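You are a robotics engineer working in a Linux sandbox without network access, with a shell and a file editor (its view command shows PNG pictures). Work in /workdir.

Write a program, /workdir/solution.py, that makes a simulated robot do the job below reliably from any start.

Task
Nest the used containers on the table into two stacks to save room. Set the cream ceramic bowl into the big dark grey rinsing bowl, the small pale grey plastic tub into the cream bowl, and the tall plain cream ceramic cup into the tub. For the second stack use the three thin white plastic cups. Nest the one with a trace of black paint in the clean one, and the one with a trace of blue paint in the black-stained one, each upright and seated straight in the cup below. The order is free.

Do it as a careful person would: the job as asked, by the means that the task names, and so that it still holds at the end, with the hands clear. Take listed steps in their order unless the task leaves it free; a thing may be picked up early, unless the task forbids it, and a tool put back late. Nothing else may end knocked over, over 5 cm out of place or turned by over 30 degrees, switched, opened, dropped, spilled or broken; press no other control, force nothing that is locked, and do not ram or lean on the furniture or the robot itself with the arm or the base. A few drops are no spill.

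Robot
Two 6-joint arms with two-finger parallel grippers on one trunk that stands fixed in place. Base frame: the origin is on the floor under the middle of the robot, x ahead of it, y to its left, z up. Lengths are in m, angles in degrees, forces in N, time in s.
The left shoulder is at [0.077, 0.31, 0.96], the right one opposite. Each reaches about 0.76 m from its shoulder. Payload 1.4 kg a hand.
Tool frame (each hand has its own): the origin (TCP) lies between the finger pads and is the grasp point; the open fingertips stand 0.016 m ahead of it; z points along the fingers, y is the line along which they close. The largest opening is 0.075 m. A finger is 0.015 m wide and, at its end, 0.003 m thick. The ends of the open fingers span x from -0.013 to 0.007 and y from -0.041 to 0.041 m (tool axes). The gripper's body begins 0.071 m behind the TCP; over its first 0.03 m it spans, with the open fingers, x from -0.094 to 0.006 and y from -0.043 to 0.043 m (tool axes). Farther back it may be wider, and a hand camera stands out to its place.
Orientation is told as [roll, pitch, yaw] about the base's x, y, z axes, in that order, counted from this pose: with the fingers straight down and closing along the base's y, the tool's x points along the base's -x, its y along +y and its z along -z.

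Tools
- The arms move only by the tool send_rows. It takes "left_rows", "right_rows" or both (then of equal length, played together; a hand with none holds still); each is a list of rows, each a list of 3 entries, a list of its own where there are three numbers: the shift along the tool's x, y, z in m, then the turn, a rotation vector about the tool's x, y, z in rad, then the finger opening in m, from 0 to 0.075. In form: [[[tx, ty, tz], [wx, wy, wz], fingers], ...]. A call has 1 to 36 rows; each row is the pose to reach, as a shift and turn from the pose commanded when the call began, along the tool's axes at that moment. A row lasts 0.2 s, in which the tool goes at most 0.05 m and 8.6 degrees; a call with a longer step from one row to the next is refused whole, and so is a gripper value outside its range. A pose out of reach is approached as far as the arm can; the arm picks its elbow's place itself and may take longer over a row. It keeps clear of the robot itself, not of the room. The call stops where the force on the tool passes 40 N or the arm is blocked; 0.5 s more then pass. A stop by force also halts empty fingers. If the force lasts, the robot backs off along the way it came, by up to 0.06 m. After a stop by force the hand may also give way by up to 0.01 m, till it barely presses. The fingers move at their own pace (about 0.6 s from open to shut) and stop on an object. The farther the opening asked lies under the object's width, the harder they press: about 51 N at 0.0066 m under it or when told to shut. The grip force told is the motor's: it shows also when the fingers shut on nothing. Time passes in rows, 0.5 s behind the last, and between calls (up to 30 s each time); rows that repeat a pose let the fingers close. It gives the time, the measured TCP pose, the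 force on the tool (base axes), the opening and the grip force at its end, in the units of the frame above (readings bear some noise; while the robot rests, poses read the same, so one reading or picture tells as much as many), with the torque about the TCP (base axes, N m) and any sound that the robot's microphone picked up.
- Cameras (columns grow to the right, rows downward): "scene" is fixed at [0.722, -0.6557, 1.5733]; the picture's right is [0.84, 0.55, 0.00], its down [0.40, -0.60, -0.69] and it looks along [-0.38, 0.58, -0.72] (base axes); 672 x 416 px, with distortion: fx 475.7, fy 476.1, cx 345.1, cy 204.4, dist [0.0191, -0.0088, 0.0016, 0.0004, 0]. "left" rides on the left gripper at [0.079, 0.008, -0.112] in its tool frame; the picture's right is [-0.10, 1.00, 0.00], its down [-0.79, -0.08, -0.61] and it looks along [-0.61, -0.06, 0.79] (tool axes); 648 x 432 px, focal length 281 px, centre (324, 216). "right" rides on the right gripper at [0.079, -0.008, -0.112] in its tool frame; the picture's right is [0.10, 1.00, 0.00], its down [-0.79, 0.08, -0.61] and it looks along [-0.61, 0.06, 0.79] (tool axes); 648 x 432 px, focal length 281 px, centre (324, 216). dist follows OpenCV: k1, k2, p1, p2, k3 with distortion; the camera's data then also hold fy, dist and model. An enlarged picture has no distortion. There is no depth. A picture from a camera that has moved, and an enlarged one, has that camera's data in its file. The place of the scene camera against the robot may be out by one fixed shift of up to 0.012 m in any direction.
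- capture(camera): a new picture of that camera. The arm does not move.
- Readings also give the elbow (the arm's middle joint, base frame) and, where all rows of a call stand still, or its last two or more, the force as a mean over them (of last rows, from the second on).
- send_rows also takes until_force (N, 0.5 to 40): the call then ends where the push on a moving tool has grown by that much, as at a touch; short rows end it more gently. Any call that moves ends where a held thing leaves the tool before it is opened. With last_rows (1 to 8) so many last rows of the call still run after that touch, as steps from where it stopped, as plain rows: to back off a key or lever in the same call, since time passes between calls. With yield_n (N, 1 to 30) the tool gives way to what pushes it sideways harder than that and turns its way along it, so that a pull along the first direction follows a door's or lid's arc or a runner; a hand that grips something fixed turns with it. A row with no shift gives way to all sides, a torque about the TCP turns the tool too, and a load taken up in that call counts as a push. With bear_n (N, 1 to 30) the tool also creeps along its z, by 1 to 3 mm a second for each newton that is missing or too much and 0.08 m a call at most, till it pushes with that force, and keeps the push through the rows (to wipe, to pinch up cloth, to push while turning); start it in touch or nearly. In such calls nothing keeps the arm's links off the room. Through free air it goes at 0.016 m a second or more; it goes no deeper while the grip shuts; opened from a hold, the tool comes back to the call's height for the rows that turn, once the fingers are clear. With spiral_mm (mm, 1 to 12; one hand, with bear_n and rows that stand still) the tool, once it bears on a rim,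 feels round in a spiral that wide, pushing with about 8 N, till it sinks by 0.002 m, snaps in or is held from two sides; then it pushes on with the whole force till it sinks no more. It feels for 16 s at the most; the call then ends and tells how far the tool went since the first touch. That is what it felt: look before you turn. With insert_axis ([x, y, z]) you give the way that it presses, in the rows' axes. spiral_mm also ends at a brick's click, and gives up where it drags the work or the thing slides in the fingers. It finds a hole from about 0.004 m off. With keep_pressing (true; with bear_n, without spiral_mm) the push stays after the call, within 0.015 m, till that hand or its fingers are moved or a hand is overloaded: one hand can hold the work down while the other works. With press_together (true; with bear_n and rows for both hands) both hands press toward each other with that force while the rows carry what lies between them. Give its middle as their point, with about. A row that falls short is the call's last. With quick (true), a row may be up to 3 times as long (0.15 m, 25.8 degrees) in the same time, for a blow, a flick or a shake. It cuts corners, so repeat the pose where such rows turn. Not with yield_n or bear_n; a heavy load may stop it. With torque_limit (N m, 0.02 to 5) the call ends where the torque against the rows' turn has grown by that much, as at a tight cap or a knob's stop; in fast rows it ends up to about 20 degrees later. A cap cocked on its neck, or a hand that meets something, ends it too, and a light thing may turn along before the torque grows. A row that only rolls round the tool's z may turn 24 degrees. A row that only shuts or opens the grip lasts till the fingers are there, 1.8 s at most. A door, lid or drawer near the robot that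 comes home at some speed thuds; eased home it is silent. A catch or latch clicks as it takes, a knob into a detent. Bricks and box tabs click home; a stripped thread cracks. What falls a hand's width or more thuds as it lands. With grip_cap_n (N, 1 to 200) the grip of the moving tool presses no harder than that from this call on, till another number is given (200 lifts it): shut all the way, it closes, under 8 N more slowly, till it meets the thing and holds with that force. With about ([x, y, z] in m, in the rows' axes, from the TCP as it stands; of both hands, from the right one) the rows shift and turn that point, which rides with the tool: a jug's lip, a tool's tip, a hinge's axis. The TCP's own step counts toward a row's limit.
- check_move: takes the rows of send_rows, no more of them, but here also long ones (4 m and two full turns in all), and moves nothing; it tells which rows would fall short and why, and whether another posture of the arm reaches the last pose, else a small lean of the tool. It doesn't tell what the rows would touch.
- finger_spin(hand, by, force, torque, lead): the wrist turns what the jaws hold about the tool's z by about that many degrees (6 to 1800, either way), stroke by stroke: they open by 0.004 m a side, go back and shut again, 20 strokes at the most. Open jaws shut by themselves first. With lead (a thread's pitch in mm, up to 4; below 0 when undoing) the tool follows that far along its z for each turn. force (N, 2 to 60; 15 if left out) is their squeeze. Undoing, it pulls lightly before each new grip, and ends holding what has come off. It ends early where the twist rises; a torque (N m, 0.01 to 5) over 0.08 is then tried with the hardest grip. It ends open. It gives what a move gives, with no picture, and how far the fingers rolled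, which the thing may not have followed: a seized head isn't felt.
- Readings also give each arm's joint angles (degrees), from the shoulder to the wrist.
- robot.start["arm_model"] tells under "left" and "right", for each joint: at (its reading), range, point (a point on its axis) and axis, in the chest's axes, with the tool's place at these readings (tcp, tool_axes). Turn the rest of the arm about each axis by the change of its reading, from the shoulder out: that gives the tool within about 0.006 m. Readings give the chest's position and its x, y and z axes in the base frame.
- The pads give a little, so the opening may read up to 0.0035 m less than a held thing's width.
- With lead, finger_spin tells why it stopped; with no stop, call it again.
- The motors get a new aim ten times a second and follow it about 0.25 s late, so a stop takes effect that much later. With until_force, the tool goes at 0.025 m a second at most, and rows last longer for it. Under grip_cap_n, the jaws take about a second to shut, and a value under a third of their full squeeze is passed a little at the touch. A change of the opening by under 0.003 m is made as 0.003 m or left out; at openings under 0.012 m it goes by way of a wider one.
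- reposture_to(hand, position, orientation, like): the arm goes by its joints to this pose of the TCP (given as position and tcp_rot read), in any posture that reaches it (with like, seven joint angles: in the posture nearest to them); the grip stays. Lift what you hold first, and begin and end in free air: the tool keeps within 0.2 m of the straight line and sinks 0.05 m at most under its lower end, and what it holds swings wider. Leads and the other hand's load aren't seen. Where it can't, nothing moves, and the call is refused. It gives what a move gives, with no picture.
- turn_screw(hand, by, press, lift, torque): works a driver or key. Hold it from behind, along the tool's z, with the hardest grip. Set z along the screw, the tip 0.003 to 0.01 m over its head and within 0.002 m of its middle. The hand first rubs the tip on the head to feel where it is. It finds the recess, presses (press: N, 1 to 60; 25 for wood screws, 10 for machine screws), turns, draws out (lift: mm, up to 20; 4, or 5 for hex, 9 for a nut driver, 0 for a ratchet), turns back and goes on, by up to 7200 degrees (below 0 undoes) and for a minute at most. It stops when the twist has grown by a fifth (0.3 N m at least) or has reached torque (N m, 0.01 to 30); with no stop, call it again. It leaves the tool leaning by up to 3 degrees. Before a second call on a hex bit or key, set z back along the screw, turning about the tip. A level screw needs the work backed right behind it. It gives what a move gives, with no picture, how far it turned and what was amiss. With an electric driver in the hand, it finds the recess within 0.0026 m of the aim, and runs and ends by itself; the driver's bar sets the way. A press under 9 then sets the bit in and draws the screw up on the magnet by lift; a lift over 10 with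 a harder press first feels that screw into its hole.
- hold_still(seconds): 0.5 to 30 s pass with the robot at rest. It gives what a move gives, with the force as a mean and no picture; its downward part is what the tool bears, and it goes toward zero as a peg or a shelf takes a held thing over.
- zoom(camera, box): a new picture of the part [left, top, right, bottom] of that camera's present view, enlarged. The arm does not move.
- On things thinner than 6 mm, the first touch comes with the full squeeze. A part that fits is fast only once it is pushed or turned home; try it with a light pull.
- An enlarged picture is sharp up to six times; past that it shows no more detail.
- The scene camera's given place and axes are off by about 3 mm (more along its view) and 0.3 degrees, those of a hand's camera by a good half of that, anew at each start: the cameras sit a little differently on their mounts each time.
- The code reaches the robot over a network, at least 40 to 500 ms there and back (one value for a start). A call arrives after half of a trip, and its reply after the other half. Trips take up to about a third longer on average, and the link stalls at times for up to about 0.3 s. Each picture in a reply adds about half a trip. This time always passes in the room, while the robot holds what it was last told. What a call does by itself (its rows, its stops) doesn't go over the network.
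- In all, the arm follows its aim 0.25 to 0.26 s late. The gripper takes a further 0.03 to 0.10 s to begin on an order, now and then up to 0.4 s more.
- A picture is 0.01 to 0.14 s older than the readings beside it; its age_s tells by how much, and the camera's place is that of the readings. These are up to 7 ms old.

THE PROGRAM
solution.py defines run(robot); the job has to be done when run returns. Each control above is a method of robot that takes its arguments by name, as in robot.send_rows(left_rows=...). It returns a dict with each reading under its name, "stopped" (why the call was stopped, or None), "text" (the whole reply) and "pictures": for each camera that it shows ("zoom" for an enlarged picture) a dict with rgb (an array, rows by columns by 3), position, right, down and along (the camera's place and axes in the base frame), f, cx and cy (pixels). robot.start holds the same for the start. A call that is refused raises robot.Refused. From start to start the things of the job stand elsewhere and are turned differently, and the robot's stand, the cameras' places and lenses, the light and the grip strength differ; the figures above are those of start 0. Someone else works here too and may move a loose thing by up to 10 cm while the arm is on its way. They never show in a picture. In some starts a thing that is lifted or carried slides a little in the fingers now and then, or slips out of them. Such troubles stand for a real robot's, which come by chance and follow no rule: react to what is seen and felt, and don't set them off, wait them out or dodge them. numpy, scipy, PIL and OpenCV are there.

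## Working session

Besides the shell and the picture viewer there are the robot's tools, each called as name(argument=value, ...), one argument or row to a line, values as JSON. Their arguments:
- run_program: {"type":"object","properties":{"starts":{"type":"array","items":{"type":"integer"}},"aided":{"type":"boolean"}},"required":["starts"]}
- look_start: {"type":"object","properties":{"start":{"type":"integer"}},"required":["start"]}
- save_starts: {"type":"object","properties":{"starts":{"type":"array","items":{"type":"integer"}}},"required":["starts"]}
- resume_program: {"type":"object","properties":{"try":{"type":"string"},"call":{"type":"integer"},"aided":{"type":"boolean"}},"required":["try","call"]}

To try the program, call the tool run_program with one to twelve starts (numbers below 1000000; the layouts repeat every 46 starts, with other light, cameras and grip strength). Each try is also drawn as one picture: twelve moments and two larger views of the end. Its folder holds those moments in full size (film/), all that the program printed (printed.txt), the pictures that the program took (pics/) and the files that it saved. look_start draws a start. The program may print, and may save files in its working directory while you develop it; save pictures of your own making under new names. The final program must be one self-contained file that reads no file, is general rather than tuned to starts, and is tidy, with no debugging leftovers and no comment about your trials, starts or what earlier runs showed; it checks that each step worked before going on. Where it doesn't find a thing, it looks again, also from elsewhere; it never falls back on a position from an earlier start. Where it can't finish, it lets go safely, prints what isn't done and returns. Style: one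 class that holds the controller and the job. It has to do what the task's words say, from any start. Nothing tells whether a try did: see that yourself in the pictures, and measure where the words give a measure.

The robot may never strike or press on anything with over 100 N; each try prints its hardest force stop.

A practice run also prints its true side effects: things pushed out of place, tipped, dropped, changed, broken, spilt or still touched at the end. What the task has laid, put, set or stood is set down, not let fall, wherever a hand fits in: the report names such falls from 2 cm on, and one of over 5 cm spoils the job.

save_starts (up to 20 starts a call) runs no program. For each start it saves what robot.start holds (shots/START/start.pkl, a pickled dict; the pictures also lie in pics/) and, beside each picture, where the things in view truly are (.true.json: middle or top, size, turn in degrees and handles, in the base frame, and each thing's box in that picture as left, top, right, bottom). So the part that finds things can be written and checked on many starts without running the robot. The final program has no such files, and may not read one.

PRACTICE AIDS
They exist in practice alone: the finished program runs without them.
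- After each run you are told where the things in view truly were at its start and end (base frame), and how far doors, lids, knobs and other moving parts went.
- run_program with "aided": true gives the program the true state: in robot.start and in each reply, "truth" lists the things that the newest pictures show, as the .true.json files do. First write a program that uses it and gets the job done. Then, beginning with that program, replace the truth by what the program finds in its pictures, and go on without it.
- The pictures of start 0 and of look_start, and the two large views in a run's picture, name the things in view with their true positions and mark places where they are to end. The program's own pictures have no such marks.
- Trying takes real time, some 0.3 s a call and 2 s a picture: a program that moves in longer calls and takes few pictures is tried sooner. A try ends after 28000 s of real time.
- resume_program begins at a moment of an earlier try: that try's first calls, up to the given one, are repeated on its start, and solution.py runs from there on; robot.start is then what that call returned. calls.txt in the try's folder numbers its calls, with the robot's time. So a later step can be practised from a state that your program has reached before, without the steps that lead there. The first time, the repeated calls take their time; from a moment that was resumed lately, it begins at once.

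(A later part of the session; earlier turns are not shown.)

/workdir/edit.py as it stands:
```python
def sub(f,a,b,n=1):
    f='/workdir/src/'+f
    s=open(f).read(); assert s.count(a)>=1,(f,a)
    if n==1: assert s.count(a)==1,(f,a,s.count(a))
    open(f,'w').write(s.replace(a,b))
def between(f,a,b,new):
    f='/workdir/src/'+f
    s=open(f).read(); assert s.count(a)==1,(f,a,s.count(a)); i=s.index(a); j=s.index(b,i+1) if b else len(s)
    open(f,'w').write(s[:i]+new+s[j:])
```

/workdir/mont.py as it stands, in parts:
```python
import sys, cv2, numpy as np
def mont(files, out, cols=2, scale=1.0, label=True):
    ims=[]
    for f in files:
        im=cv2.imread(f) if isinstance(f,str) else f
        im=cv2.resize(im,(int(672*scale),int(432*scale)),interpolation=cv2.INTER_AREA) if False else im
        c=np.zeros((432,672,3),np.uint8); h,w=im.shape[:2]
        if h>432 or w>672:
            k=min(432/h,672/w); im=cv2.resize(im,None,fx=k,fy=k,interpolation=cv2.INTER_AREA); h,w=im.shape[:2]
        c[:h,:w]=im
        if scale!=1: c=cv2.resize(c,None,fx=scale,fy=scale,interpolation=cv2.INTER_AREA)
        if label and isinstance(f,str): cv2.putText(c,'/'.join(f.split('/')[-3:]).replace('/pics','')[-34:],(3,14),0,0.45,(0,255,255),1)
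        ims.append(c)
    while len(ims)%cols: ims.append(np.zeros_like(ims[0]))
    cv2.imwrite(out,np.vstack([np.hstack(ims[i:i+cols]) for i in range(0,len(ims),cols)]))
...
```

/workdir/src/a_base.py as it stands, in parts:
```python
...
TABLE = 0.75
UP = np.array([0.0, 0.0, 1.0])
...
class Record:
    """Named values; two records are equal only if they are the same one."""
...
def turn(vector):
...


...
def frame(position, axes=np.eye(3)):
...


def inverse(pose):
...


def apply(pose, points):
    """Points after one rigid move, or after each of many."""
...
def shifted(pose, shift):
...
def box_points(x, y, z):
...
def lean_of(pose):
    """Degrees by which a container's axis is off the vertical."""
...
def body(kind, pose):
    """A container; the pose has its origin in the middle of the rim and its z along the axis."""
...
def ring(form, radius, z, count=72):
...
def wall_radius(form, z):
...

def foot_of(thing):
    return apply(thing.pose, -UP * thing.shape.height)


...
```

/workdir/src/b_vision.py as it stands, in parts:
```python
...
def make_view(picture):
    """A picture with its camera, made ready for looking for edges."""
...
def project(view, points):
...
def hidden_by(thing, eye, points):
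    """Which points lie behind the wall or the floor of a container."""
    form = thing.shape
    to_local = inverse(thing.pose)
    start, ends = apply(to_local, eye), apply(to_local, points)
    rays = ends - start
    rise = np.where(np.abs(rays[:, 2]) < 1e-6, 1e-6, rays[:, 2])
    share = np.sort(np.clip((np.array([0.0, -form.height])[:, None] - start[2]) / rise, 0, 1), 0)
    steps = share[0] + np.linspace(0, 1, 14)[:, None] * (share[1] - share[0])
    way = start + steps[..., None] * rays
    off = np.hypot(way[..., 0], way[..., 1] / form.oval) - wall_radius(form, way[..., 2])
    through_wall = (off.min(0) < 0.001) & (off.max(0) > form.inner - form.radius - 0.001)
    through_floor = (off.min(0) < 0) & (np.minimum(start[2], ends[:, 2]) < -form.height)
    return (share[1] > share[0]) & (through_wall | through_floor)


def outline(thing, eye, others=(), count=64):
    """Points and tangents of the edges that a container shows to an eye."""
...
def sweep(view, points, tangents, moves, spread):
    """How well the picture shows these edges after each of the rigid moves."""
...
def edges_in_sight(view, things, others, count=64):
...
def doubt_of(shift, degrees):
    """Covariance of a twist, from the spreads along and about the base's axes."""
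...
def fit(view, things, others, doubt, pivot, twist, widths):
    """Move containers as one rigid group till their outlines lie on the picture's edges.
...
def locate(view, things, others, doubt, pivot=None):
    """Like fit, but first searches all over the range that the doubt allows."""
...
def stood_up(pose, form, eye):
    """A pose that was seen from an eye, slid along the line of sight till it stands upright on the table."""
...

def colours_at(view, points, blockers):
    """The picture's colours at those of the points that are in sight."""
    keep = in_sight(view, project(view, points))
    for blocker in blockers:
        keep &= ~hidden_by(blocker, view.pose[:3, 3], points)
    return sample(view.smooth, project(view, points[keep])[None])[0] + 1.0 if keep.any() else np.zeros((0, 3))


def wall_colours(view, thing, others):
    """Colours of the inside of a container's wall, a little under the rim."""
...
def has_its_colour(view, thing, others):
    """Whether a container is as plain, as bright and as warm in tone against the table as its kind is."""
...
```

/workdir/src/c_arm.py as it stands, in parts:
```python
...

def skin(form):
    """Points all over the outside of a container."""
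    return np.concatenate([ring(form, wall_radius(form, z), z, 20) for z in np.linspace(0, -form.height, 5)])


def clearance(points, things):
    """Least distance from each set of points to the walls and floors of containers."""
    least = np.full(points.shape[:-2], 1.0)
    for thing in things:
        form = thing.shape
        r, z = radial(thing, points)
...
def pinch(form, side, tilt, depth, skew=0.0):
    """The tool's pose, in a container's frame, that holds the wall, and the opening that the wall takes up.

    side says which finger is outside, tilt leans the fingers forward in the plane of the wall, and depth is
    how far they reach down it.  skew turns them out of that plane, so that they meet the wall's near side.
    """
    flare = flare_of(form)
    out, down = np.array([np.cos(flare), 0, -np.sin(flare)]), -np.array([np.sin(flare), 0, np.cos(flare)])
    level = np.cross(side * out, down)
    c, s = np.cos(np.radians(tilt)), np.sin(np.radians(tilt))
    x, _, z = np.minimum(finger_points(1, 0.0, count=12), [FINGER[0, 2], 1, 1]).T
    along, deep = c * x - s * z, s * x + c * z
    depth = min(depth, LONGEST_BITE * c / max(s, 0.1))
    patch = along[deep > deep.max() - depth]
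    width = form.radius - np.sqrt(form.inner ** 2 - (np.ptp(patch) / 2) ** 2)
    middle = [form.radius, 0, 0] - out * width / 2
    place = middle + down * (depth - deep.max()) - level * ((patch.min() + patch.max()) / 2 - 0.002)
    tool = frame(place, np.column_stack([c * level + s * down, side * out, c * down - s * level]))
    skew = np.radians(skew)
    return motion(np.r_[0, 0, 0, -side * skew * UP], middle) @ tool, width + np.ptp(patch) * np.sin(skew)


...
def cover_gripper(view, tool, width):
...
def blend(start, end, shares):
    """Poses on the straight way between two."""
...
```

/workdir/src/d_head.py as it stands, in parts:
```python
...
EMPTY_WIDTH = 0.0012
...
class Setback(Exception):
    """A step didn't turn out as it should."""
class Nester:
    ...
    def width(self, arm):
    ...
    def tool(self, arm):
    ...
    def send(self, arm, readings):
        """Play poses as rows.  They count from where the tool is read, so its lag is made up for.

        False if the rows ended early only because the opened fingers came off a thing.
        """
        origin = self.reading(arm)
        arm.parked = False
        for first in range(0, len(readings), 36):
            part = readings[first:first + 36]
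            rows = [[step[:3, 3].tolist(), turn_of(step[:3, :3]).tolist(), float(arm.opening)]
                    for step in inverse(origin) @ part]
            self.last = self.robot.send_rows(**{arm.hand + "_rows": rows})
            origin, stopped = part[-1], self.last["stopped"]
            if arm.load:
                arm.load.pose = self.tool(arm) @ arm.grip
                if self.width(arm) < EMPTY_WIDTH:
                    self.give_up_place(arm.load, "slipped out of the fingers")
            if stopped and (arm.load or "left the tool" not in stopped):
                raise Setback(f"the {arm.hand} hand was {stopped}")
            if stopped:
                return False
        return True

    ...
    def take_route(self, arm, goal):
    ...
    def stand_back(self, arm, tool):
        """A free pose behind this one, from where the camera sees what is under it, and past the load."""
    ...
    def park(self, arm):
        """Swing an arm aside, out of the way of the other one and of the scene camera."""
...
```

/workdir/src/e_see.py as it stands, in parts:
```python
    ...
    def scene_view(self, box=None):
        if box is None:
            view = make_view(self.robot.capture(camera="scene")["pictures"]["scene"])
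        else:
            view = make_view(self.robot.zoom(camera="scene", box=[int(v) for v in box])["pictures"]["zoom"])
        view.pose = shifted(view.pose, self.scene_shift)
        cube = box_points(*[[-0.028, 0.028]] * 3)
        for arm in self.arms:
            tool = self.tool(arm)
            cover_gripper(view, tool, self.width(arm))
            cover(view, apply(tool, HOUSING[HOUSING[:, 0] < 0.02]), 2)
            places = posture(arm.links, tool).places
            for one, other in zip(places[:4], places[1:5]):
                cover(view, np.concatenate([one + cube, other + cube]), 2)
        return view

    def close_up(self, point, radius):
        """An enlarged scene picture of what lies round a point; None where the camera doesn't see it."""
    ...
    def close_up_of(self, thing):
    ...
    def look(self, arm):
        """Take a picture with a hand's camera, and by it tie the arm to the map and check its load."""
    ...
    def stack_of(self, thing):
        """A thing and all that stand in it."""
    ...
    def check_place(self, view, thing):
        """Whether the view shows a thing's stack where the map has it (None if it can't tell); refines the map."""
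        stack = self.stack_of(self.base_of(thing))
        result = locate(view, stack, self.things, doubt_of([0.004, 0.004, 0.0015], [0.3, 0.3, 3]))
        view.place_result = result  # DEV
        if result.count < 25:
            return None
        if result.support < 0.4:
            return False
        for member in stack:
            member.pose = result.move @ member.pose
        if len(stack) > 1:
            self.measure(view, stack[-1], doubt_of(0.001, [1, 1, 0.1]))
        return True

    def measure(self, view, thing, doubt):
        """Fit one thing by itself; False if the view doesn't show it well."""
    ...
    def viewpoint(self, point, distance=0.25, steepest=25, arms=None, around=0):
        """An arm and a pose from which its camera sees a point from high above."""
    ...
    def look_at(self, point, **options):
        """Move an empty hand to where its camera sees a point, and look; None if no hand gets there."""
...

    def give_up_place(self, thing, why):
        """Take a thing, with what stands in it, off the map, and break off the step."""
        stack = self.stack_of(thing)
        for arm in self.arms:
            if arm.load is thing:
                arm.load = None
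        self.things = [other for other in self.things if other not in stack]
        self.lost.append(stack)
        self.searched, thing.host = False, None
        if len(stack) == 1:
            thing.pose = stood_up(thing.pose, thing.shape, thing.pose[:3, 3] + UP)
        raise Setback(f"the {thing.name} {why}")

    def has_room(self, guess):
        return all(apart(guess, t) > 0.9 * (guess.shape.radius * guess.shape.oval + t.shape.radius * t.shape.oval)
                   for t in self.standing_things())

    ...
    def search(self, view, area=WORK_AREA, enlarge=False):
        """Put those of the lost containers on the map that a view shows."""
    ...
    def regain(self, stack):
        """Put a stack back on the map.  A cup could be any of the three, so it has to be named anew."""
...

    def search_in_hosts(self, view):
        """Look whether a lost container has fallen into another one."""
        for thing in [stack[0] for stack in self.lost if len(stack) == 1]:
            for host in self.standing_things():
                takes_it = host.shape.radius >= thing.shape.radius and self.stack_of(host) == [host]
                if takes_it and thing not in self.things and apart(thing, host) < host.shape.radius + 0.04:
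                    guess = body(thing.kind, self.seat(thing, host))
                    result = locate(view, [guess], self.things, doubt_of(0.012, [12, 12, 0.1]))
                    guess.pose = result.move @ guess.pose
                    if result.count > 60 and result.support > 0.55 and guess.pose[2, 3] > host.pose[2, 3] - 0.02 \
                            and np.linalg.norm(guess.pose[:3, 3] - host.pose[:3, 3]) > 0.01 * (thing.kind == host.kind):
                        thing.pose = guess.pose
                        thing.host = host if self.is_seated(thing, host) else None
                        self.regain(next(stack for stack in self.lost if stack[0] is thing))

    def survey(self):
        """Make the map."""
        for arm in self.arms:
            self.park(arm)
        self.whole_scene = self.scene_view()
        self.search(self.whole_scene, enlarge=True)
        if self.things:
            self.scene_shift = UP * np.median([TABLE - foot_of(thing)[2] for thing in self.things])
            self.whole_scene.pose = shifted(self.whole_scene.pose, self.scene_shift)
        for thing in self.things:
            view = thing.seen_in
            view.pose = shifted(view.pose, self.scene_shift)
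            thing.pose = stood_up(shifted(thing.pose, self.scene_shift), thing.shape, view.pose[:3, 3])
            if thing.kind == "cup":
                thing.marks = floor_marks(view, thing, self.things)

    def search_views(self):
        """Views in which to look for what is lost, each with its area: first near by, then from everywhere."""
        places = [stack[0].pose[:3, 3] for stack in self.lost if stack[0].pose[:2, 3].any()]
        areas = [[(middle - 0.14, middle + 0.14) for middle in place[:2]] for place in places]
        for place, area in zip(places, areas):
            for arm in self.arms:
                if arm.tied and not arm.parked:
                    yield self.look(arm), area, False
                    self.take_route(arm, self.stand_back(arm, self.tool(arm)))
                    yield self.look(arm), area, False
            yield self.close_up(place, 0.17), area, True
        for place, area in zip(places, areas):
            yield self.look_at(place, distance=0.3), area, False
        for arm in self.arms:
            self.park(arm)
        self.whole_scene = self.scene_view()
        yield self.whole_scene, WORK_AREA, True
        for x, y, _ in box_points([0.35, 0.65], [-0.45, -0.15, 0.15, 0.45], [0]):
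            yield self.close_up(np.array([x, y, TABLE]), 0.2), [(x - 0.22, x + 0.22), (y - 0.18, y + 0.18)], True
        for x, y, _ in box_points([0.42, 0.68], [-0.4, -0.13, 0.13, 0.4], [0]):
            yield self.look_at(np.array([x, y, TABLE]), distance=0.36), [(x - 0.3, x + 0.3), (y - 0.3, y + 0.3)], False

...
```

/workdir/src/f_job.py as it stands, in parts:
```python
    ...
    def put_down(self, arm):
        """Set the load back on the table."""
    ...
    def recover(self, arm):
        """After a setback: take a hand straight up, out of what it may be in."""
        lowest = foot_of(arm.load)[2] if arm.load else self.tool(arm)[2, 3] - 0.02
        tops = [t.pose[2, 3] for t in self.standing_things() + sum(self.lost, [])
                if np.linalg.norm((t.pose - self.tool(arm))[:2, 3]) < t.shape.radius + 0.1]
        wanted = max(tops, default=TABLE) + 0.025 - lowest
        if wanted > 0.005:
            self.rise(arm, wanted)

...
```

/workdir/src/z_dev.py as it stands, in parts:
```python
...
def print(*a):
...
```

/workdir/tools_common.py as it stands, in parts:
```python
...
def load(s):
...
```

run_program(
  starts=[59,61,63,64,65],
  aided=true,
)

```text
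start 59: the program ran to its end; ended at 352 s after 229 calls; force stops 0; side effects: none; picture: runs/024_start59/film.png
truly, at the start (base frame, m): blank bowl middle [0.358, 0.383, 0.778], turned 64.0 degrees; grey rinsing bowl middle [0.424, 0.069, 0.782], turned -169.0 degrees; shard tub middle [0.53, 0.35, 0.78], turned -90.0 degrees; blank cup middle [0.722, -0.054, 0.795], turned 18.0 degrees; black paint cup middle [0.329, -0.157, 0.778], turned 84.0 degrees; mixing cup middle [0.474, -0.117, 0.778], turned 67.0 degrees; blue paint cup middle [0.459, -0.226, 0.778], turned 160.0 degrees
truly, at the end (base frame, m): blank bowl middle [0.426, 0.069, 0.785], turned 13.0 degrees; grey rinsing bowl middle [0.425, 0.07, 0.782], turned -168.0 degrees; shard tub middle [0.425, 0.071, 0.803], turned -133.0 degrees; blank cup middle [0.425, 0.07, 0.821], turned 54.0 degrees; black paint cup middle [0.48, -0.114, 0.809], turned 86.0 degrees; mixing cup middle [0.479, -0.114, 0.778], turned 64.0 degrees; blue paint cup middle [0.48, -0.115, 0.841], turned 180.0 degrees; blank tile middle [0.4, -0.5, 0.754], turned -90.0 degrees; blank tile middle [0.4, -0.63, 0.754], turned -90.0 degrees
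truly, parts that move: kitchen scale tare button slides from 0 (shut) to 2 (open) mm: -0 at the start, -0 to -0 on the way, -0 at the end; lilac turntable turns from 0 (shut) to 360 (open) degrees: -0 at the start, -0 to -0 on the way, -0 at the end
END [('mug', 2.4), ('bowl', 0.5), ('blue', 0.0), ('black', 0.0), ('tub', 1.4)] truth [('bowl', 1), ('tub', 3), ('mug', 3), ('black', 1), ('blue', 1)]
END t350 calls 229 cpu 33

start 61: the program ran to its end; ended at 369 s after 250 calls; force stops 0; side effects: none; picture: runs/024_start61/film.png
truly, at the start (base frame, m): blank bowl middle [0.463, 0.343, 0.778], turned 38.0 degrees; grey rinsing bowl middle [0.45, 0.012, 0.782], turned 177.0 degrees; shard tub middle [0.63, 0.25, 0.78], turned -90.0 degrees; blank cup middle [0.655, -0.017, 0.795], turned 128.0 degrees; black paint cup middle [0.425, -0.321, 0.778], turned -162.0 degrees; mixing cup middle [0.454, -0.18, 0.778], turned -155.0 degrees; blue paint cup middle [0.571, -0.317, 0.778], turned -105.0 degrees
truly, at the end (base frame, m): blank bowl middle [0.456, 0.014, 0.785], turned -28.0 degrees; grey rinsing bowl middle [0.456, 0.013, 0.782], turned 177.0 degrees; shard tub middle [0.458, 0.014, 0.802], turned -121.0 degrees; blank cup middle [0.456, 0.014, 0.821], turned 118.0 degrees; black paint cup middle [0.457, -0.18, 0.809], turned -135.0 degrees; mixing cup middle [0.457, -0.18, 0.778], turned -156.0 degrees; blue paint cup middle [0.457, -0.18, 0.841], turned -88.0 degrees
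truly, parts that move: lilac turntable turns from 0 (shut) to 360 (open) degrees: -0 at the start, -0 to -0 on the way, -0 at the end; kitchen scale tare button slides from 0 (shut) to 2 (open) mm: -0 at the start, -0 to -0 on the way, -0 at the end
END [('mug', 5.0), ('bowl', 1.9), ('tub', 1.6), ('black', 0.0), ('blue', 0.0)] truth [('bowl', 1), ('tub', 5), ('mug', 5), ('blue', 1)]
END t368 calls 250 cpu 33

start 63: the program ran to its end; ended at 312 s after 242 calls; force stops 0; side effects: none; picture: runs/024_start63/film.png
truly, at the start (base frame, m): blank bowl middle [0.445, 0.302, 0.778], turned 103.0 degrees; grey rinsing bowl middle [0.535, -0.081, 0.782], turned 7.0 degrees; shard tub middle [0.63, 0.15, 0.78], turned -90.0 degrees; blank cup middle [0.723, -0.222, 0.795], turned 101.0 degrees; black paint cup middle [0.44, -0.361, 0.778], turned 135.0 degrees; mixing cup middle [0.57, -0.24, 0.778], turned -90.0 degrees; blue paint cup middle [0.558, -0.381, 0.778], turned 84.0 degrees
truly, at the end (base frame, m): blank bowl middle [0.534, -0.081, 0.785], turned 59.0 degrees; grey rinsing bowl middle [0.535, -0.081, 0.782], turned 7.0 degrees; shard tub middle [0.536, -0.083, 0.802], turned -108.0 degrees; blank cup middle [0.535, -0.081, 0.821], turned 105.0 degrees; black paint cup middle [0.573, -0.241, 0.809], turned 152.0 degrees; mixing cup middle [0.573, -0.241, 0.778], turned -87.0 degrees; blue paint cup middle [0.573, -0.241, 0.841], turned 125.0 degrees
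truly, parts that move: kitchen scale tare button slides from 0 (shut) to 2 (open) mm: -0 at the start, -0 to -0 on the way, -0 at the end; lilac turntable turns from 0 (shut) to 360 (open) degrees: -0 at the start, -0 to -0 on the way, -0 at the end
END [('mug', 3.3), ('blue', 0.0), ('bowl', 2.4), ('black', 0.0), ('tub', 2.6)] truth [('bowl', 1), ('tub', 3), ('mug', 3), ('blue', 2)]
END t311 calls 242 cpu 36

start 64: the program ran to its end; ended at 277 s after 197 calls; force stops 0; side effects: blank bowl was dropped, not set down; blank bowl was let fall 9 cm into its place; picture: runs/024_start64/film.png
truly, at the start (base frame, m): blank bowl middle [0.421, 0.235, 0.778], turned -89.0 degrees; grey rinsing bowl middle [0.456, -0.008, 0.782], turned 73.0 degrees; shard tub middle [0.58, 0.2, 0.78], turned -90.0 degrees; blank cup middle [0.7, -0.24, 0.795], turned -18.0 degrees; black paint cup middle [0.396, -0.286, 0.778], turned -78.0 degrees; mixing cup middle [0.535, -0.191, 0.778], turned 178.0 degrees; blue paint cup middle [0.552, -0.325, 0.778], turned 102.0 degrees
truly, at the end (base frame, m): blank bowl middle [0.485, 0.247, 0.778], turned -68.0 degrees; grey rinsing bowl middle [0.454, -0.031, 0.782], turned 61.0 degrees; shard tub middle [0.599, 0.17, 0.78], turned -75.0 degrees; blank cup middle [0.7, -0.24, 0.795], turned -18.0 degrees; black paint cup middle [0.535, -0.192, 0.809], turned -72.0 degrees; mixing cup middle [0.535, -0.192, 0.778], turned 178.0 degrees; blue paint cup middle [0.535, -0.192, 0.842], turned 123.0 degrees; blank tile middle [0.45, -0.65, 0.754], turned -90.0 degrees
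truly, parts that move: kitchen scale tare button slides from 0 (shut) to 2 (open) mm: -0 at the start, -0 to -0 on the way, -0 at the end; lilac turntable turns from 0 (shut) to 360 (open) degrees: -0 at the start, -0 to -0 on the way, -0 at the end
Setback: the bowl slipped out of the fingers.
  at c30 t47
  regain c40 ['bowl'] [454.   1. 808.] lean 12
Setback: the bowl is no longer where it was.
  at c44 t63
  regain c45 ['bowl'] [446. -22. 807.] lean 19
Setback: the bowl is no longer where it was.
  at c54 t78
  regain c55 ['bowl'] [455.   4. 830.] lean 9
Setback: the bowl is no longer where it was.
  at c64 t97
  regain c72 ['bowl'] [451. -26. 802.] lean 17
Setback: the bowl is no longer where it was.
  at c78 t121
  regain c88 ['bowl'] [447.  -3. 807.] lean 15
Setback: the fingers didn't get hold of the bowl.
  at c99 t152
Not done: the bowl isn't in the basin.
Not done: the tub isn't in the bowl.
Not done: the mug isn't in the tub.
END [('black', 0.0), ('blue', 0.0)] truth []
END t277 calls 197 cpu 34

start 65: the program ran to its end; ended at 417 s after 234 calls; force stops 0; side effects: none; picture: runs/024_start65/film.png
truly, at the start (base frame, m): blank bowl middle [0.388, 0.143, 0.778], turned 92.0 degrees; grey rinsing bowl middle [0.475, -0.098, 0.782], turned -168.0 degrees; shard tub middle [0.58, 0.1, 0.78], turned -90.0 degrees; blank cup middle [0.755, -0.201, 0.795], turned -111.0 degrees; black paint cup middle [0.386, -0.428, 0.778], turned 111.0 degrees; mixing cup middle [0.571, -0.278, 0.778], turned -73.0 degrees; blue paint cup middle [0.533, -0.379, 0.778], turned 167.0 degrees; rubber stamp middle [0.67, 0.38, 0.789], turned -90.0 degrees
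truly, at the end (base frame, m): blank bowl middle [0.473, -0.097, 0.789], turned 97.0 degrees; grey rinsing bowl middle [0.475, -0.096, 0.782], turned -167.0 degrees; shard tub middle [0.477, -0.097, 0.806], turned -95.0 degrees; blank cup middle [0.475, -0.097, 0.825], turned -66.0 degrees; black paint cup middle [0.574, -0.278, 0.809], turned 136.0 degrees; mixing cup middle [0.574, -0.278, 0.778], turned -74.0 degrees; blue paint cup middle [0.573, -0.278, 0.841], turned 158.0 degrees
truly, parts that move: kitchen scale tare button slides from 0 (shut) to 2 (open) mm: -0 at the start, -0 to -0 on the way, -0 at the end; lilac turntable turns from 0 (shut) to 360 (open) degrees: -0 at the start, -0 to -0 on the way, -0 at the end
END [('bowl', 5.3), ('tub', 2.6), ('mug', 4.1), ('black', 0.0), ('blue', 0.0)] truth [('bowl', 3), ('tub', 4), ('mug', 4), ('blue', 1)]
END t415 calls 234 cpu 31
```

```bash
cd /workdir && cat lg.sh; head -100 runs/024_start64/log.txt | cut -c1-230; ls runs/024_start64 | tr '\n' ' '
```

```text
#!/bin/bash
# lg.sh run from to
awk -v a=$2 -v b=$3 '{ if (match($0,/c[0-9]+ /)) c=substr($0,RSTART+1,RLENGTH-2)+0; if (c>=a && c<=b) print }' runs/$1/log.txt | sed 's/  */ /g; s/\[ /[/g; s/\. / /g' | cut -c1-${4:-230}
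SURVEY dz1.8 [('basin', '', [456.0, -13.0]), ('bowl', '', [421.0, 230.0]), ('tub', '', [580.0, 196.0]), ('mug', '', [701.0, -246.0]), ('cup', [0.0, 0.16, 0.0], [396.0, -292.0]), ('cup', [0.0, 0.0, 0.18], [553.0, -331.0])]
PLAN bowl True ('left', 20, 1, 1.38)
c15 t25 l tie:1059 sup0.70/754 d[ 1.3 -6.6  3.5] [ 0.5 -2.1 -2.9] w74.9 g0 F[0. 0. 0.] 
PLAN bowl True ('left', 20, 1, 1.18)
c18 t30 l grasp:1260 sup0.67/359 d[-1.2 -0.6  0.6] [-0.1 -0.1 -0.3] w33.6 g0 F[ 2. -2.  3.] 
     place bowl True 0.66/153 [ 0.1 -0.2 -0.4]
c21 t33 l grasp:1263 sup0.63/258 d[-0.9  0.7 -0.5] [-0.  -0.   0.2] w33.6 g0 F[1. 1. 2.] 
     place bowl True 0.62/148 [0.  0.1 0.2]
c24 t36 l grasp:1267 sup0.57/222 d[0.  0.2 0. ] [ 0.  0. -0.] w33.6 g0 F[0. 1. 2.] 
     place bowl True 0.54/145 [ 0.1 -0.   0.1]
        c24 grasp [0.4 0.2 1. ] F [0. 1. 2.]
c28 t42 l advance:1505 sup0.71/123 d[-0.5 -0.2 -0.7] [0.  0.1 0.1] w3.6 g54 F[ 2.  0. -6.] | grip0.59/118 [0.7 4.2 3.6] [-3.  -0.2 -0.1] lean3.8 z0.7755 bowl@[419. 238.] z0.774 t4 y-87
   !! call 30 stopped in row 8 (left hand): the held thing left the tool; the commanded pose is now the measured one []
Setback: the bowl slipped out of the fingers.
  at c30 t47
c31 t47 l search_views:1153 sup0.56/788 d[-0.5 -0.1  1.1] [ 0.3 -0.  -0. ] w0.0 g37 F[-0.  1.  0.] tub@[599. 170.] z0.750 t0 y-75
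c35 t51 l search_views:1155 sup0.59/1002 d[1.  0.7 0.7] [-0.  -0.2 -0.1] w0.0 g36 F[4. 0. 1.] 
c40 t57 l look_at:1045 sup0.49/513 d[ 0.5 -1.9 -0.5] [-0.1  0.   0.1] w74.9 g0 F[-7.  5. -2.] 
  regain c40 ['bowl'] [454.   1. 808.] lean 12
PLAN bowl True ('left', 10, 1, 2.57)
c43 t63 l grasp:1260 sup0.44/253 d[-1.2 -1.4  1.6] [ 0.2 -0.1 -0.1] w33.8 g0 F[-2.  2. -1.] bowl@[485. 247.] z0.750 t0 y-68
     place bowl False 0.28/89 [0. 0. 0.]
     place bowl False 0.34/67 [0. 0. 0.]
Setback: the bowl is no longer where it was.
  at c44 t63
c45 t63 l search_views:1153 sup0.55/177 d[-0.  -0.2  0.3] [ 0.1  0.  -0. ] w33.8 g0 F[-2.  2. -1.] 
  regain c45 ['bowl'] [446. -22. 807.] lean 19
PLAN bowl True ('left', 30, -1, 2.87)
c48 t72 l grasp:1260 sup0.65/677 d[-0.1 -0.2 -1. ] [ 0.2 -0.1  0.2] w33.8 g0 F[-4.  4. -1.] 
     place bowl True 0.41/45 [ 2.7  5.1 -0.2]
c53 t78 l grasp:1263 sup0.62/488 d[-1.1  0.  -0.1] [ 0.1  0.1 -0.3] w33.8 g0 F[-2. -0. -1.] 
     place bowl False 0.30/55 [0. 0. 0.]
     place bowl False 0.24/69 [0. 0. 0.]
Setback: the bowl is no longer where it was.
  at c54 t78
c55 t78 l search_views:1153 sup0.68/446 d[-0.2 -0.3 -0.1] [-0. -0.  0.] w33.8 g0 F[-2. -0. -1.] 
  regain c55 ['bowl'] [455.   4. 830.] lean 9
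PLAN bowl True ('right', 20, -1, 1.42)
c60 t93 r tie:1059 sup0.60/690 d[ 1.2 -3.   3.5] [-0.2 -0.4  1.1] w74.9 g0 F[-5. -3. -3.] 
PLAN bowl True ('right', 20, -1, 1.22)
c63 t97 r grasp:1260 sup0.47/771 d[-1.5 -1.4 -1.3] [ 0.2 -0.4  0.4] w33.8 g0 F[-3. -2. -0.] 
     place bowl False 0.26/163 [0. 0. 0.]
     place bowl False 0.37/136 [0. 0. 0.]
Setback: the bowl is no longer where it was.
  at c64 t97
c65 t97 r search_views:1153 sup0.54/648 d[ 0.2 -0.   0.1] [ 0.   0.1 -0. ] w33.8 g0 F[-3. -2. -0.] 
c68 t102 r search_views:1155 sup0.54/695 d[ 0.8 -1.8 -0. ] [ 0.1 -0.2 -0.2] w33.8 g0 F[4. 1. 1.] 
c72 t106 r look_at:1045 sup0.50/407 d[-0.1  0.3 -0.2] [-0.1  0.3 -0.2] w74.9 g0 F[-4. -5. -2.] 
  regain c72 ['bowl'] [451. -26. 802.] lean 17
PLAN bowl True ('left', 30, 1, 3.16)
c77 t121 l grasp:1260 sup0.50/800 d[0.1 0.6 0.1] [ 0.3 -0.1  0.1] w33.8 g0 F[ 6. -2.  1.] 
     place bowl False 0.33/61 [0. 0. 0.]
     place bowl False 0.18/28 [0. 0. 0.]
Setback: the bowl is no longer where it was.
  at c78 t121
c79 t121 l search_views:1153 sup0.53/739 d[-0.2 -0.1 -0. ] [ 0. -0.  0.] w33.8 g0 F[ 6. -2.  1.] 
c83 t128 l search_views:1155 sup0.54/781 d[0.2 0.5 1.1] [-0.   0.1  0. ] w33.8 g0 F[ 4. -1.  1.] 
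c88 t135 l look_at:1045 sup0.61/768 d[-0.4 -0.4 -0.3] [-0. -0.  0.] w74.9 g0 F[-1.  1.  1.] 
  regain c88 ['bowl'] [447.  -3. 807.] lean 15
PLAN bowl True ('left', 20, 1, 2.66)
c91 t141 l grasp:1260 sup0.40/306 d[-1.1 -0.4 -0.5] [-0.4 -0.1 -0.4] w33.8 g0 F[ 1. -2.  1.] 
     place bowl True 0.54/79 [ -0.8 -11.1  -2.1]
c94 t144 l grasp:1263 sup0.46/194 d[ 0.  -0.7  0.4] [ 0.2 -0.  -0. ] w33.8 g0 F[-1.  0.  2.] 
     place bowl True 0.57/60 [-0.9 -8.  -1.2]
c97 t148 l grasp:1267 sup0.42/131 d[ 0.3  1.5 -0.9] [ 0.2  0.  -0.1] w33.8 g0 F[-0.  2.  2.] basin@[460. -11.] z0.750 t0 y73
     place bowl True 0.41/60 [ 1.1 -2.2 -1.3]
        c97 grasp [-4.4  2.6 -1.2] F [-0.  2.  2.]
Setback: the fingers didn't get hold of the bowl.
  at c99 t152
PLAN black cup True ('right', 20, 1, 0.21)
c107 t168 r grasp:1260 sup0.44/829 d[-0.7  0.9  0.2] [-0.2 -0.3  0.2] w32.9 g0 F[-0.  0.  4.] basin@[454. -31.] z0.750 t0 y61
     place black cup True 0.75/169 [-0.1 -0.1 -0. ]
c112 t174 r grasp:1263 sup0.46/632 d[ 0.6  0.5 -1.7] [-0.4 -0.1 -0.2] w32.9 g0 F[ 1.  1. -2.] 
     place black cup True 0.67/155 [-0.2  0.1  0.2]
c115 t177 r grasp:1267 sup0.49/505 d[ 0.5 -0.3 -0. ] [0.1 0.1 0.2] w32.9 g0 F[0. 1. 2.] 
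     place black cup True 0.67/149 [-0.   0.1 -0.1]
        c115 grasp [-0.7 -0.4  1.3] F [0. 1. 2.]
c119 t183 r advance:1505 sup0.42/428 d[-1.9 -0.4  0.3] [-0.5  0.2  0.8] w4.1 g54 F[-1.  0. -2.] | grip0.69/121 [-0.8 -0.1  0.3] [ 0.2 -0.3 -0.4] lean1.0 z0.7864 black@[ 396. -286.] z0.785 t1 y-78
c123 t189 r place:1349 sup0.50/583 d[ 1.6 -0.3 -1.4] [ 0.5 -0.1 -0.9] w4.1 g54 F[-2. -0.  0.] | grip0.78/121 [ 0.4  0.1 -0.3] [ 1.2  0.5 -0.9] lean1.1 z0.8325 black@[ 536. -192.] z0.833 t1 y-73
     place clean cup True 0.76/121 [-0.6 -0.1  1.3]
        c124 down [-1.2  0.2 -3.1 38.7] F [1. 1. 2.]
        c125 down [ 0.4  0.8 -3.6 38.7] F [2. 1. 0.]
c126 t192 r place:1351 sup0.50/592 d[-0.1  0.7 -0.2] [0.1 0.1 0.1] w4.1 g54 F[2. 1. 0.] | grip0.78/121 [ 0.1  0.1 -0.3] [-0.3 -0.1  0.2] lean0.5 z0.8172 black@[ 534. -189.] z0.818 t0 y-72
     place clean cup True 0.76/114 [-0.4 -0.   0.7]
        c127 bias [0. 0. 0.] F [2. 1. 0.]
        c128 down [ 0.2  1.2  2.4 31.7] F [3. 1. 1.]
        c129 down [-0.9 -0.2  0.1 31.7] F [5. 2. 0.]
c130 t196 r hover:1332 sup0.50/588 d[-0.1  0.9 -0.3] [0.  0.1 0. ] w4.1 g54 F[5. 2. 0.] | grip0.78/120 [-0.  0. -0.] [ 0.1 -0.  -0. ] lean0.3 z0.8145 black@[ 532. -190.] z0.815 t0 y-72
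     place clean cup True 0.74/113 [-0.  0.  0.]
        c131 down [-1.5  0.3 -2.9 31.7] F [5. 1. 0.]
        c132 down [-1.4  0.1 -3.  31.7] F [ 0.  0. -1.]
        c133 down [ 0.   0.7 -3.3 31.7] F [-0.  1. -1.]
c134 t200 r hover:1332 sup0.50/599 d[-0.6  0.5  0. ] [0.1 0.  0.1] w4.1 g54 F[-0.  1. -1.] | grip0.78/120 [ 0.1  0.  -0.1] [ 0.  -0.  -0.1] lean0.3 z0.8118 black@[ 533. -190.] z0.811 t0 y-72
     place clean cup True 0.76/114 [-0.1 -0.   0.1]
        c135 down [-0.3  0.3 -3.1 31.7] F [-2.  1. -2.]
c136 t201 r hover:1332 sup0.50/592 d[0.2 0.2 0.1] [-0.  0. -0.] w4.1 g54 F[-2.  1. -2.] | grip0.77/121 [-0. -0.  0.] [-0.2 -0.   0.1] lean0.3 z0.8121 
     place clean cup True 0.74/115 [0.  0.  0.1]
        c137 down [ 4.4  1.5  6.  23. ] F [3. 0. 1.]
        c138 down [ 0.1 -0.8  0.8 23. ] F [-5. -1. -0.]
        c139 down [ 0.5 -0.3  4.1 18. ] F [-1. -1.  2.]
calls.txt film film.png log.pkl log.txt moves.pkl pics printed.txt solution.py v010.jpg v015.jpg v018.jpg v021.jpg v024.jpg v028.jpg v031.jpg v035.jpg v040.jpg v043.jpg v045.jpg v048.jpg v053.jpg v055.jpg v060.jpg v063.jpg v065.jpg v068.jpg v072.jpg v077.jpg v079.jpg v083.jpg v088.jpg v091.jpg v094.jpg v097.jpg v107.jpg v112.jpg v115.jpg v119.jpg v123.jpg v126.jpg v130.jpg v134.jpg v136.jpg v144.jpg v152.jpg v155.jpg v160.jpg v163.jpg v167.jpg v171.jpg v174.jpg v177.jpg v180.jpg v186.jpg v193.jpg 
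```

```bash
cd /workdir && R=runs/024_start64; python3 mont.py pics/m.png 3 0.8 $R/v028.jpg $R/v031.jpg $R/v035.jpg $R/v040.jpg $R/v072.jpg $R/v088.jpg; python3 - <<'EOF'
import pickle,numpy as np
s,M=pickle.load(open('/workdir/runs/024_start64/moves.pkl','rb'))
for c,kw,r in M:
    if 25<=c<=31: print(c,len(kw['left_rows']),r['clock'],r['left_position'],r['left_width'],r['stopped']); 
    if c==30: print(r['text'][:700])
EOF
```

```text
25 4 38.7 [0.398, 0.2927, 0.7956] 0.0043 None
26 6 40.6 [0.3854, 0.2941, 0.8167] 0.0089 None
27 4 42.1 [0.3949, 0.2953, 0.8282] 0.0036 None
29 5 44.5 [0.3938, 0.2956, 0.9021] 0.0036 None
30 16 46.8 [0.4734, 0.1655, 0.9253] 0.0 stopped in row 8 (left hand): the held thing left the tool; the commanded pose is now the measured one
clock: 46.8
left_position: [0.4734, 0.1655, 0.9253]
left_tcp_rot: [-19.8, -19.7, -2.0]
left_force: [-0.4, 1.0, 0.1]
left_ft_torque: [0.02, -0.01, -0.02]
left_width: 0.0
left_grip_force: 37.1
left_joint angles: [10.9, 25.7, 0.0, 87.7, 44.2, 73.4, 8.7]
left_elbow: [0.1919, 0.2749, 1.198]
right_position: [0.1292, -0.5614, 1.0197]
right_tcp_rot: [-0.1, -5.3, -75.2]
right_force: [0.3, 1.0, -0.7]
right_ft_torque: [-0.01, -0.03, -0.06]
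right_width: 0.0749
right_grip_force: 0.1
right_joint angles: [-75.1, 5.0, 0.0, 89.6, 80.1, 90.1, 0.0]
right_elbow: [0.0712, -0.342, 1.223]
left joints allow a turn about the tool's z of: [130.0, -110.0]
chest position: [-0.0001, -0.0001, 0.9601]
chest axes: [[1.0, 0
```

View /workdir/pics/m.png

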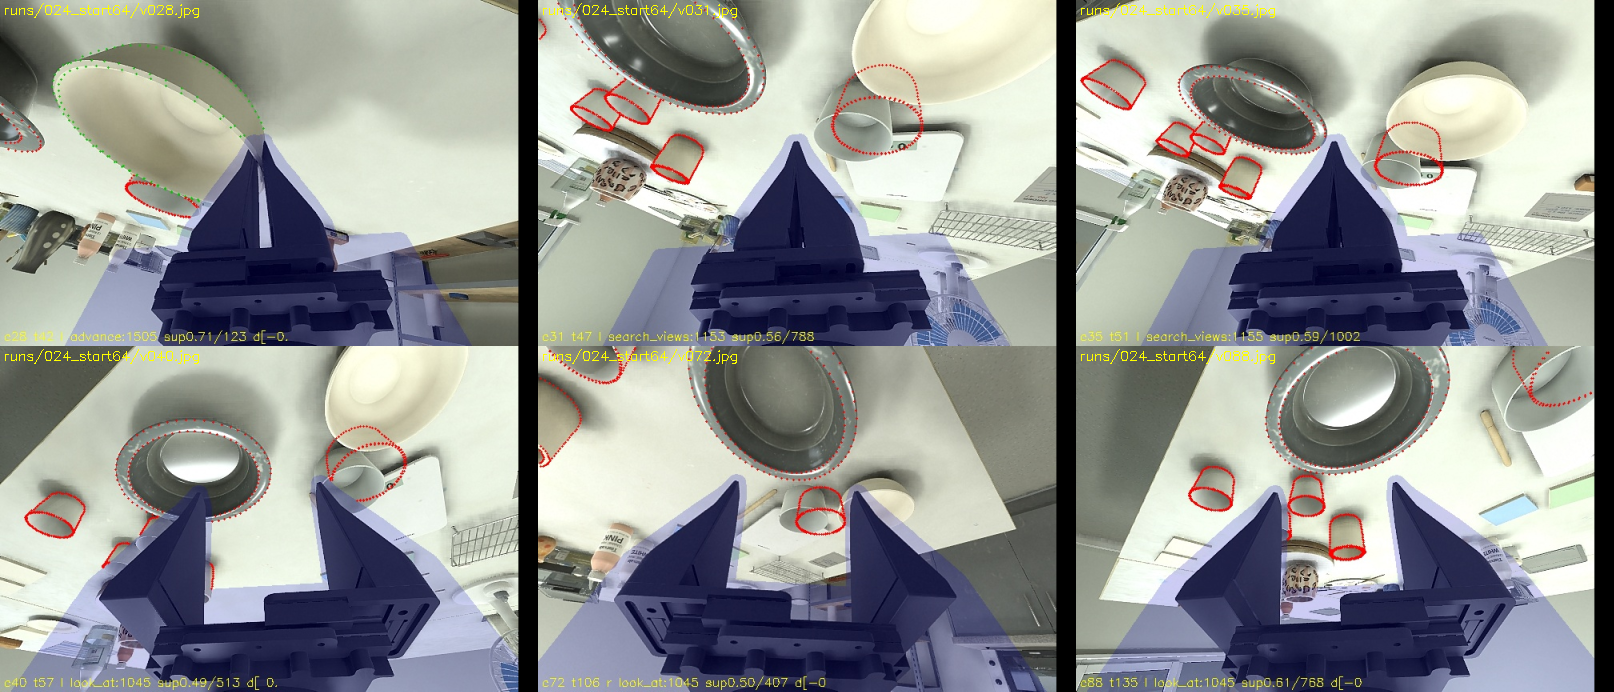

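```bash
cd /workdir && python3 - <<'EOF'
from edit import *
# geometry: skin moves to the base file
sub('c_arm.py','''def skin(form):
    """Points all over the outside of a container."""
    return np.concatenate([ring(form, wall_radius(form, z), z, 20) for z in np.linspace(0, -form.height, 5)])


''','')
sub('a_base.py','''def foot_of(thing):''','''def skin(form):
    """Points all over the outside of a container."""
    return np.concatenate([ring(form, wall_radius(form, z), z, 20) for z in np.linspace(0, -form.height, 5)])


def lowest_of(thing):
    return apply(thing.pose, skin(thing.shape))[:, 2].min()


def foot_of(thing):''')
sub('b_vision.py','''def colours_at(view, points, blockers):''','''def unexplained(view, known):
    """The view without the edges that known containers account for."""
    clear = view.clear.copy()
    for thing in known:
        for x, y in project(view, edges_in_sight(view, [thing], known, 256)[0]):
            cv2.circle(clear, (round(x), round(y)), 2, 0, -1)
    return Record(**{**vars(view), "clear": clear, "fields": {}})


def attitudes(kind, place):
    """A container at a place, in all the ways in which it may lean or lie, on the table or on something."""
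    for lean, raised in product(np.radians([0, 15, 30, 45, 65, 88]), (0.0, 0.03, 0.06)):
        for yaw in np.linspace(0, 2 * np.pi, 1 + int(18 * np.sin(lean)), endpoint=False):
            thing = body(kind, frame([*place[:2], 0.0], turn(yaw * UP) @ turn([0.0, lean, 0.0])))
            yield body(kind, shifted(thing.pose, (TABLE + raised - lowest_of(thing)) * UP))


def tumbled(view, kind, place, known):
    """The pose in which a view shows a container that has fallen near a place; None if it shows none."""
    rest, eye = unexplained(view, known), view.pose[:3, 3]
    shifts = box_points(*[np.arange(-0.15, 0.15, 0.007)] * 2, [0.0])
    spread = int(np.clip(round(0.004 * view.focal[0] / np.linalg.norm(place - eye)), 1, 8))
    guesses = []
    for thing in attitudes(kind, place):
        scores = sweep(rest, *outline(thing, eye, count=20), frame(shifts), spread)
        guesses.append((scores.max(), shifted(thing.pose, shifts[scores.argmax()])))
    best, support = None, 0.55
    for _, pose in sorted(guesses, key=lambda guess: -guess[0])[:30]:
        result = fit(rest, [body(kind, pose)], known, doubt_of(0.015, 10), pose[:3, 3], np.zeros(6),
                     (1.5 * spread, spread, spread, 2, 1.5, 1, 1))
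        thing = body(kind, result.move @ pose)
        if result.count > 60 and result.support > support and -0.01 < lowest_of(thing) - TABLE < 0.08 \\
                and has_its_colour(view, thing, known):
            best, support = thing.pose, result.support
    return best


def colours_at(view, points, blockers):''')
sub('b_vision.py','''    form = thing.shape
    around = np.concatenate([ring(form, form.radius + gap, -form.height, 48) for gap in (0.02, 0.035, 0.05)])
    table, wall = colours_at(view, apply(thing.pose, around), [thing, *others]), wall_colours(view, thing, others)
''','''    form = thing.shape
    around = np.concatenate([ring(form, form.radius + gap, TABLE, 48) for gap in (0.02, 0.035, 0.05, 0.08, 0.11)])
    table = colours_at(view, around + thing.pose[:3, 3] * [1, 1, 0], [thing, *others])
    wall = wall_colours(view, thing, others)
''')
EOF
cat > tumtest.py <<'EOF'
exec(open('dev.py').read())
def load_log(run): return pickle.load(open(f'runs/{run}/log.pkl','rb'))
def view_of(e):
    v=make_view(e['picture']); return v
# false-positive test on the views of the failed run: look for the bowl in the basin
L=load_log('024_start64')
ims=[]
for e in L:
    if e['call'] in (31,35,40,45,55,72,88):
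        known=[body(k,p) for k,n,p,h in e['state']['things'] if k!='bowl']
        v=make_view(e['picture']); tool=v.pose@inverse(e['state']['mount']); cover_gripper(v,tool,e['last'][e['hand']+'_width'])
        r=locate(v,known,[],doubt_of(0.01,3),tool[:3,3]); v.pose=inverse(r.move)@v.pose
        for place in ([0.455,0.0,0.8],[0.455,0.175,0.8]):
            t=time.time(); p=tumbled(v,'bowl',np.array(place),known)
            print(e['call'],round(r.support,2),place,None if p is None else (p[:3,3],lean_of(p)),round(time.time()-t,1))
EOF
python3 tumtest.py
```

```text
31 0.56 [0.455, 0.0, 0.8] None 2.5
31 0.56 [0.455, 0.175, 0.8] (array([0.4895, 0.2483, 0.8092]), np.float64(12.034166738765537)) 2.8
35 0.59 [0.455, 0.0, 0.8] None 2.8
35 0.59 [0.455, 0.175, 0.8] (array([0.4855, 0.2433, 0.8045]), np.float64(1.5088843433572212)) 2.8
40 0.49 [0.455, 0.0, 0.8] None 2.6
40 0.49 [0.455, 0.175, 0.8] (array([0.4884, 0.2432, 0.8028]), np.float64(2.033148717340943)) 2.8
45 0.59 [0.455, 0.0, 0.8] None 2.6
45 0.59 [0.455, 0.175, 0.8] None 2.4
55 0.67 [0.455, 0.0, 0.8] None 2.5
55 0.67 [0.455, 0.175, 0.8] None 2.4
72 0.56 [0.455, 0.0, 0.8] None 2.7
72 0.56 [0.455, 0.175, 0.8] (array([0.4591, 0.2615, 0.8061]), np.float64(2.097500414816815)) 2.5
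88 0.61 [0.455, 0.0, 0.8] None 2.6
88 0.61 [0.455, 0.175, 0.8] None 2.5
```

```bash
cd /workdir && python3 - <<'EOF'
from edit import *
between('e_see.py','    def give_up_place(self, thing, why):','    def has_room(self, guess):','''    def forget(self, thing):
        """Take a thing, with what stands in it, off the map."""
        stack = self.stack_of(thing)
        for arm in self.arms:
            if arm.load is thing:
                arm.load = None
        self.things = [other for other in self.things if other not in stack]
        self.lost.append(stack)
        thing.host = None
        if len(stack) == 1:
            thing.pose = stood_up(thing.pose, thing.shape, thing.pose[:3, 3] + UP)

    def give_up_place(self, thing, why):
        """Break off the step, because a thing has to be looked for."""
        self.forget(thing)
        self.searched = False
        raise Setback(f"the {thing.name} {why}")

''')
between('e_see.py','    def search_in_hosts(self, view):','    def survey(self):','''    def search_fallen(self, view, place):
        """Look near a place for lost containers that lean or lie, and check each find from close by."""
        for stack in [stack for stack in self.lost if len(stack) == 1 and stack[0].pose[:2, 3].any()]:
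            pose = tumbled(view, stack[0].kind, place, self.things)
            if pose is not None:
                guess, near = body(stack[0].kind, pose), self.look_at(pose[:3, 3], distance=0.22)
                if near and self.measure(near, guess, doubt_of(0.012, 6)):
                    stack[0].pose = guess.pose
                    self.regain(stack)

    def review(self):
        """Bring the map up to date: what fell or was moved may have pushed other things."""
        for thing in [thing for thing in self.things if not thing.host]:
            view, pose = self.close_up_of(thing), thing.pose
            if view and lean_of(pose) < 3 and self.check_place(view, thing) is False:
                self.forget(thing)
                self.search(self.whole_scene, enlarge=True)
                for stack in [stack for stack in self.lost if stack[0] is thing]:
                    self.regain(stack)

''')
between('e_see.py','    def search_views(self):',None,'''    def searches(self):
        """Look for what is lost, first near by and then from everywhere; yields after each look."""
        def around(place, span):
            return [(middle - span, middle + span) for middle in place[:2]]

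        def from_above(place, span):
            view = self.close_up(place, span)
            if view:
                self.search(view, around(place, span), enlarge=True)

        def by_hand(place, span, **options):
            view = self.look_at(place, **options)
            if view:
                self.search(view, around(place, span))
                self.search_fallen(view, place)

        places = [stack[0].pose[:3, 3] for stack in self.lost if stack[0].pose[:2, 3].any()]
        for arm, place in product([arm for arm in self.arms if arm.load], places):
            yield self.search(self.look(arm), around(place, 0.14))
            self.take_route(arm, self.stand_back(arm, self.tool(arm)))
            yield self.search(self.look(arm), around(place, 0.14))
            yield from_above(place, 0.17)
        self.clear_the_view()
        if places:
            self.review()
        yield self.search(self.whole_scene, enlarge=True)
        for place in places:
            yield from_above(place, 0.2)
        for side, place in product((0, 35, -35), places):
            yield by_hand(place, 0.2, distance=0.3, around=side)
        self.clear_the_view()
        for place in box_points([0.35, 0.65], [-0.45, -0.15, 0.15, 0.45], [TABLE]):
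            yield from_above(place, 0.2)
        for place in box_points([0.42, 0.68], [-0.4, -0.13, 0.13, 0.4], [TABLE]):
            yield by_hand(place, 0.3, distance=0.36)

    def find_lost(self):
        for _ in self.searches():
            if not self.lost:
                break
        self.searched = True
''')
sub('e_see.py','''    def survey(self):
        """Make the map."""
        for arm in self.arms:
            self.park(arm)
        self.whole_scene = self.scene_view()
''','''    def empty_hands(self):
        for arm in self.arms:
            if arm.load:
                self.put_down(arm)

    def clear_the_view(self):
        """Swing both arms aside and take a picture of the whole table."""
        self.empty_hands()
        for arm in self.arms:
            if not arm.parked:
                self.park(arm)
        self.whole_scene = self.scene_view()

    def survey(self):
        """Make the map."""
        self.clear_the_view()
''')
sub('e_see.py','''        for arm in self.arms:
            if arm.load:
                self.put_down(arm)
        found = self.viewpoint(point, **options)''','''        self.empty_hands()
        found = self.viewpoint(point, **options)''')
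sub('e_see.py','''        result = locate(view, stack, self.things, doubt_of([0.004, 0.004, 0.0015], [0.3, 0.3, 3]))
''','''        fallen = lean_of(stack[0].pose) > 3
        doubt = doubt_of(0.004, 3) if fallen else doubt_of([0.004, 0.004, 0.0015], [0.3, 0.3, 3])
        result = locate(view, stack, self.things, doubt)
''')
sub('d_head.py','''                arm.load.pose = self.tool(arm) @ arm.grip
                if self.width(arm) < EMPTY_WIDTH:
                    self.give_up_place''','''                before, arm.load.pose = arm.load.pose, self.tool(arm) @ arm.grip
                if self.width(arm) < EMPTY_WIDTH:
                    arm.load.pose = blend(before, arm.load.pose, [0.5])[0]
                    self.give_up_place''')
sub('c_arm.py','LONGEST_BITE * c / max(s, 0.1))','LONGEST_BITE * c / max(abs(s), 0.1))')
sub('f_job.py','lowest = foot_of(arm.load)[2] if arm.load','lowest = lowest_of(arm.load) if arm.load')
EOF
cat offline_plan.py
```

```text
exec(open('/workdir/dev.py').read())
class Fake:
    def __init__(s,d): s.start=d
ROLE={'blank bowl':'bowl','grey rinsing bowl':'basin','shard tub':'tub','blank cup':'mug','black paint cup':'black cup','mixing cup':'clean cup','blue paint cup':'blue cup'}
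f=lambda p:'NONE' if np.isinf(p.cost) else '%s%d %s%.1f'%(p.arm.hand[0],p.choice[2],p.style if p.style!=(1,0) else '',p.cost)
j4=float(sys.argv[1]); off=float(sys.argv[2])/1000; order=JOB if sys.argv[3]=='a' else JOB[2:]+JOB[:2]
for s in (list(map(int,sys.argv[4:])) or starts()):
    d,T=load(s); n=Nester(Fake(d)); B={ROLE[k]:v for k,v in true_bodies(T).items()}; n.things=list(B.values()); n.lost=[]
    for a in n.arms: a.error[3]=np.radians(j4); a.error[6]=0.00367*j4+off
    for b in B.values(): b.pose=shifted(b.pose,np.array([off,0,0]))
    out=[]; t0=time.time()
    for g,h in order:
        p=n.plan(B[g],n.seat(B[g],B[h]))
        out.append('%s:%s'%(g[:4],f(p)))
        if p.cost>5: out[-1]+=' @%s FETCH '%np.round(B[g].pose[:2,3],2)+f(n.plan(B[g],None,list(product((1.0, 0.7, 0.5), (0, 15, 30, 45)))))
        B[g].pose=n.seat(B[g],B[h]); B[g].host=B[h]
    print(s,' | '.join(out),round(time.time()-t0,1),flush=True)
```

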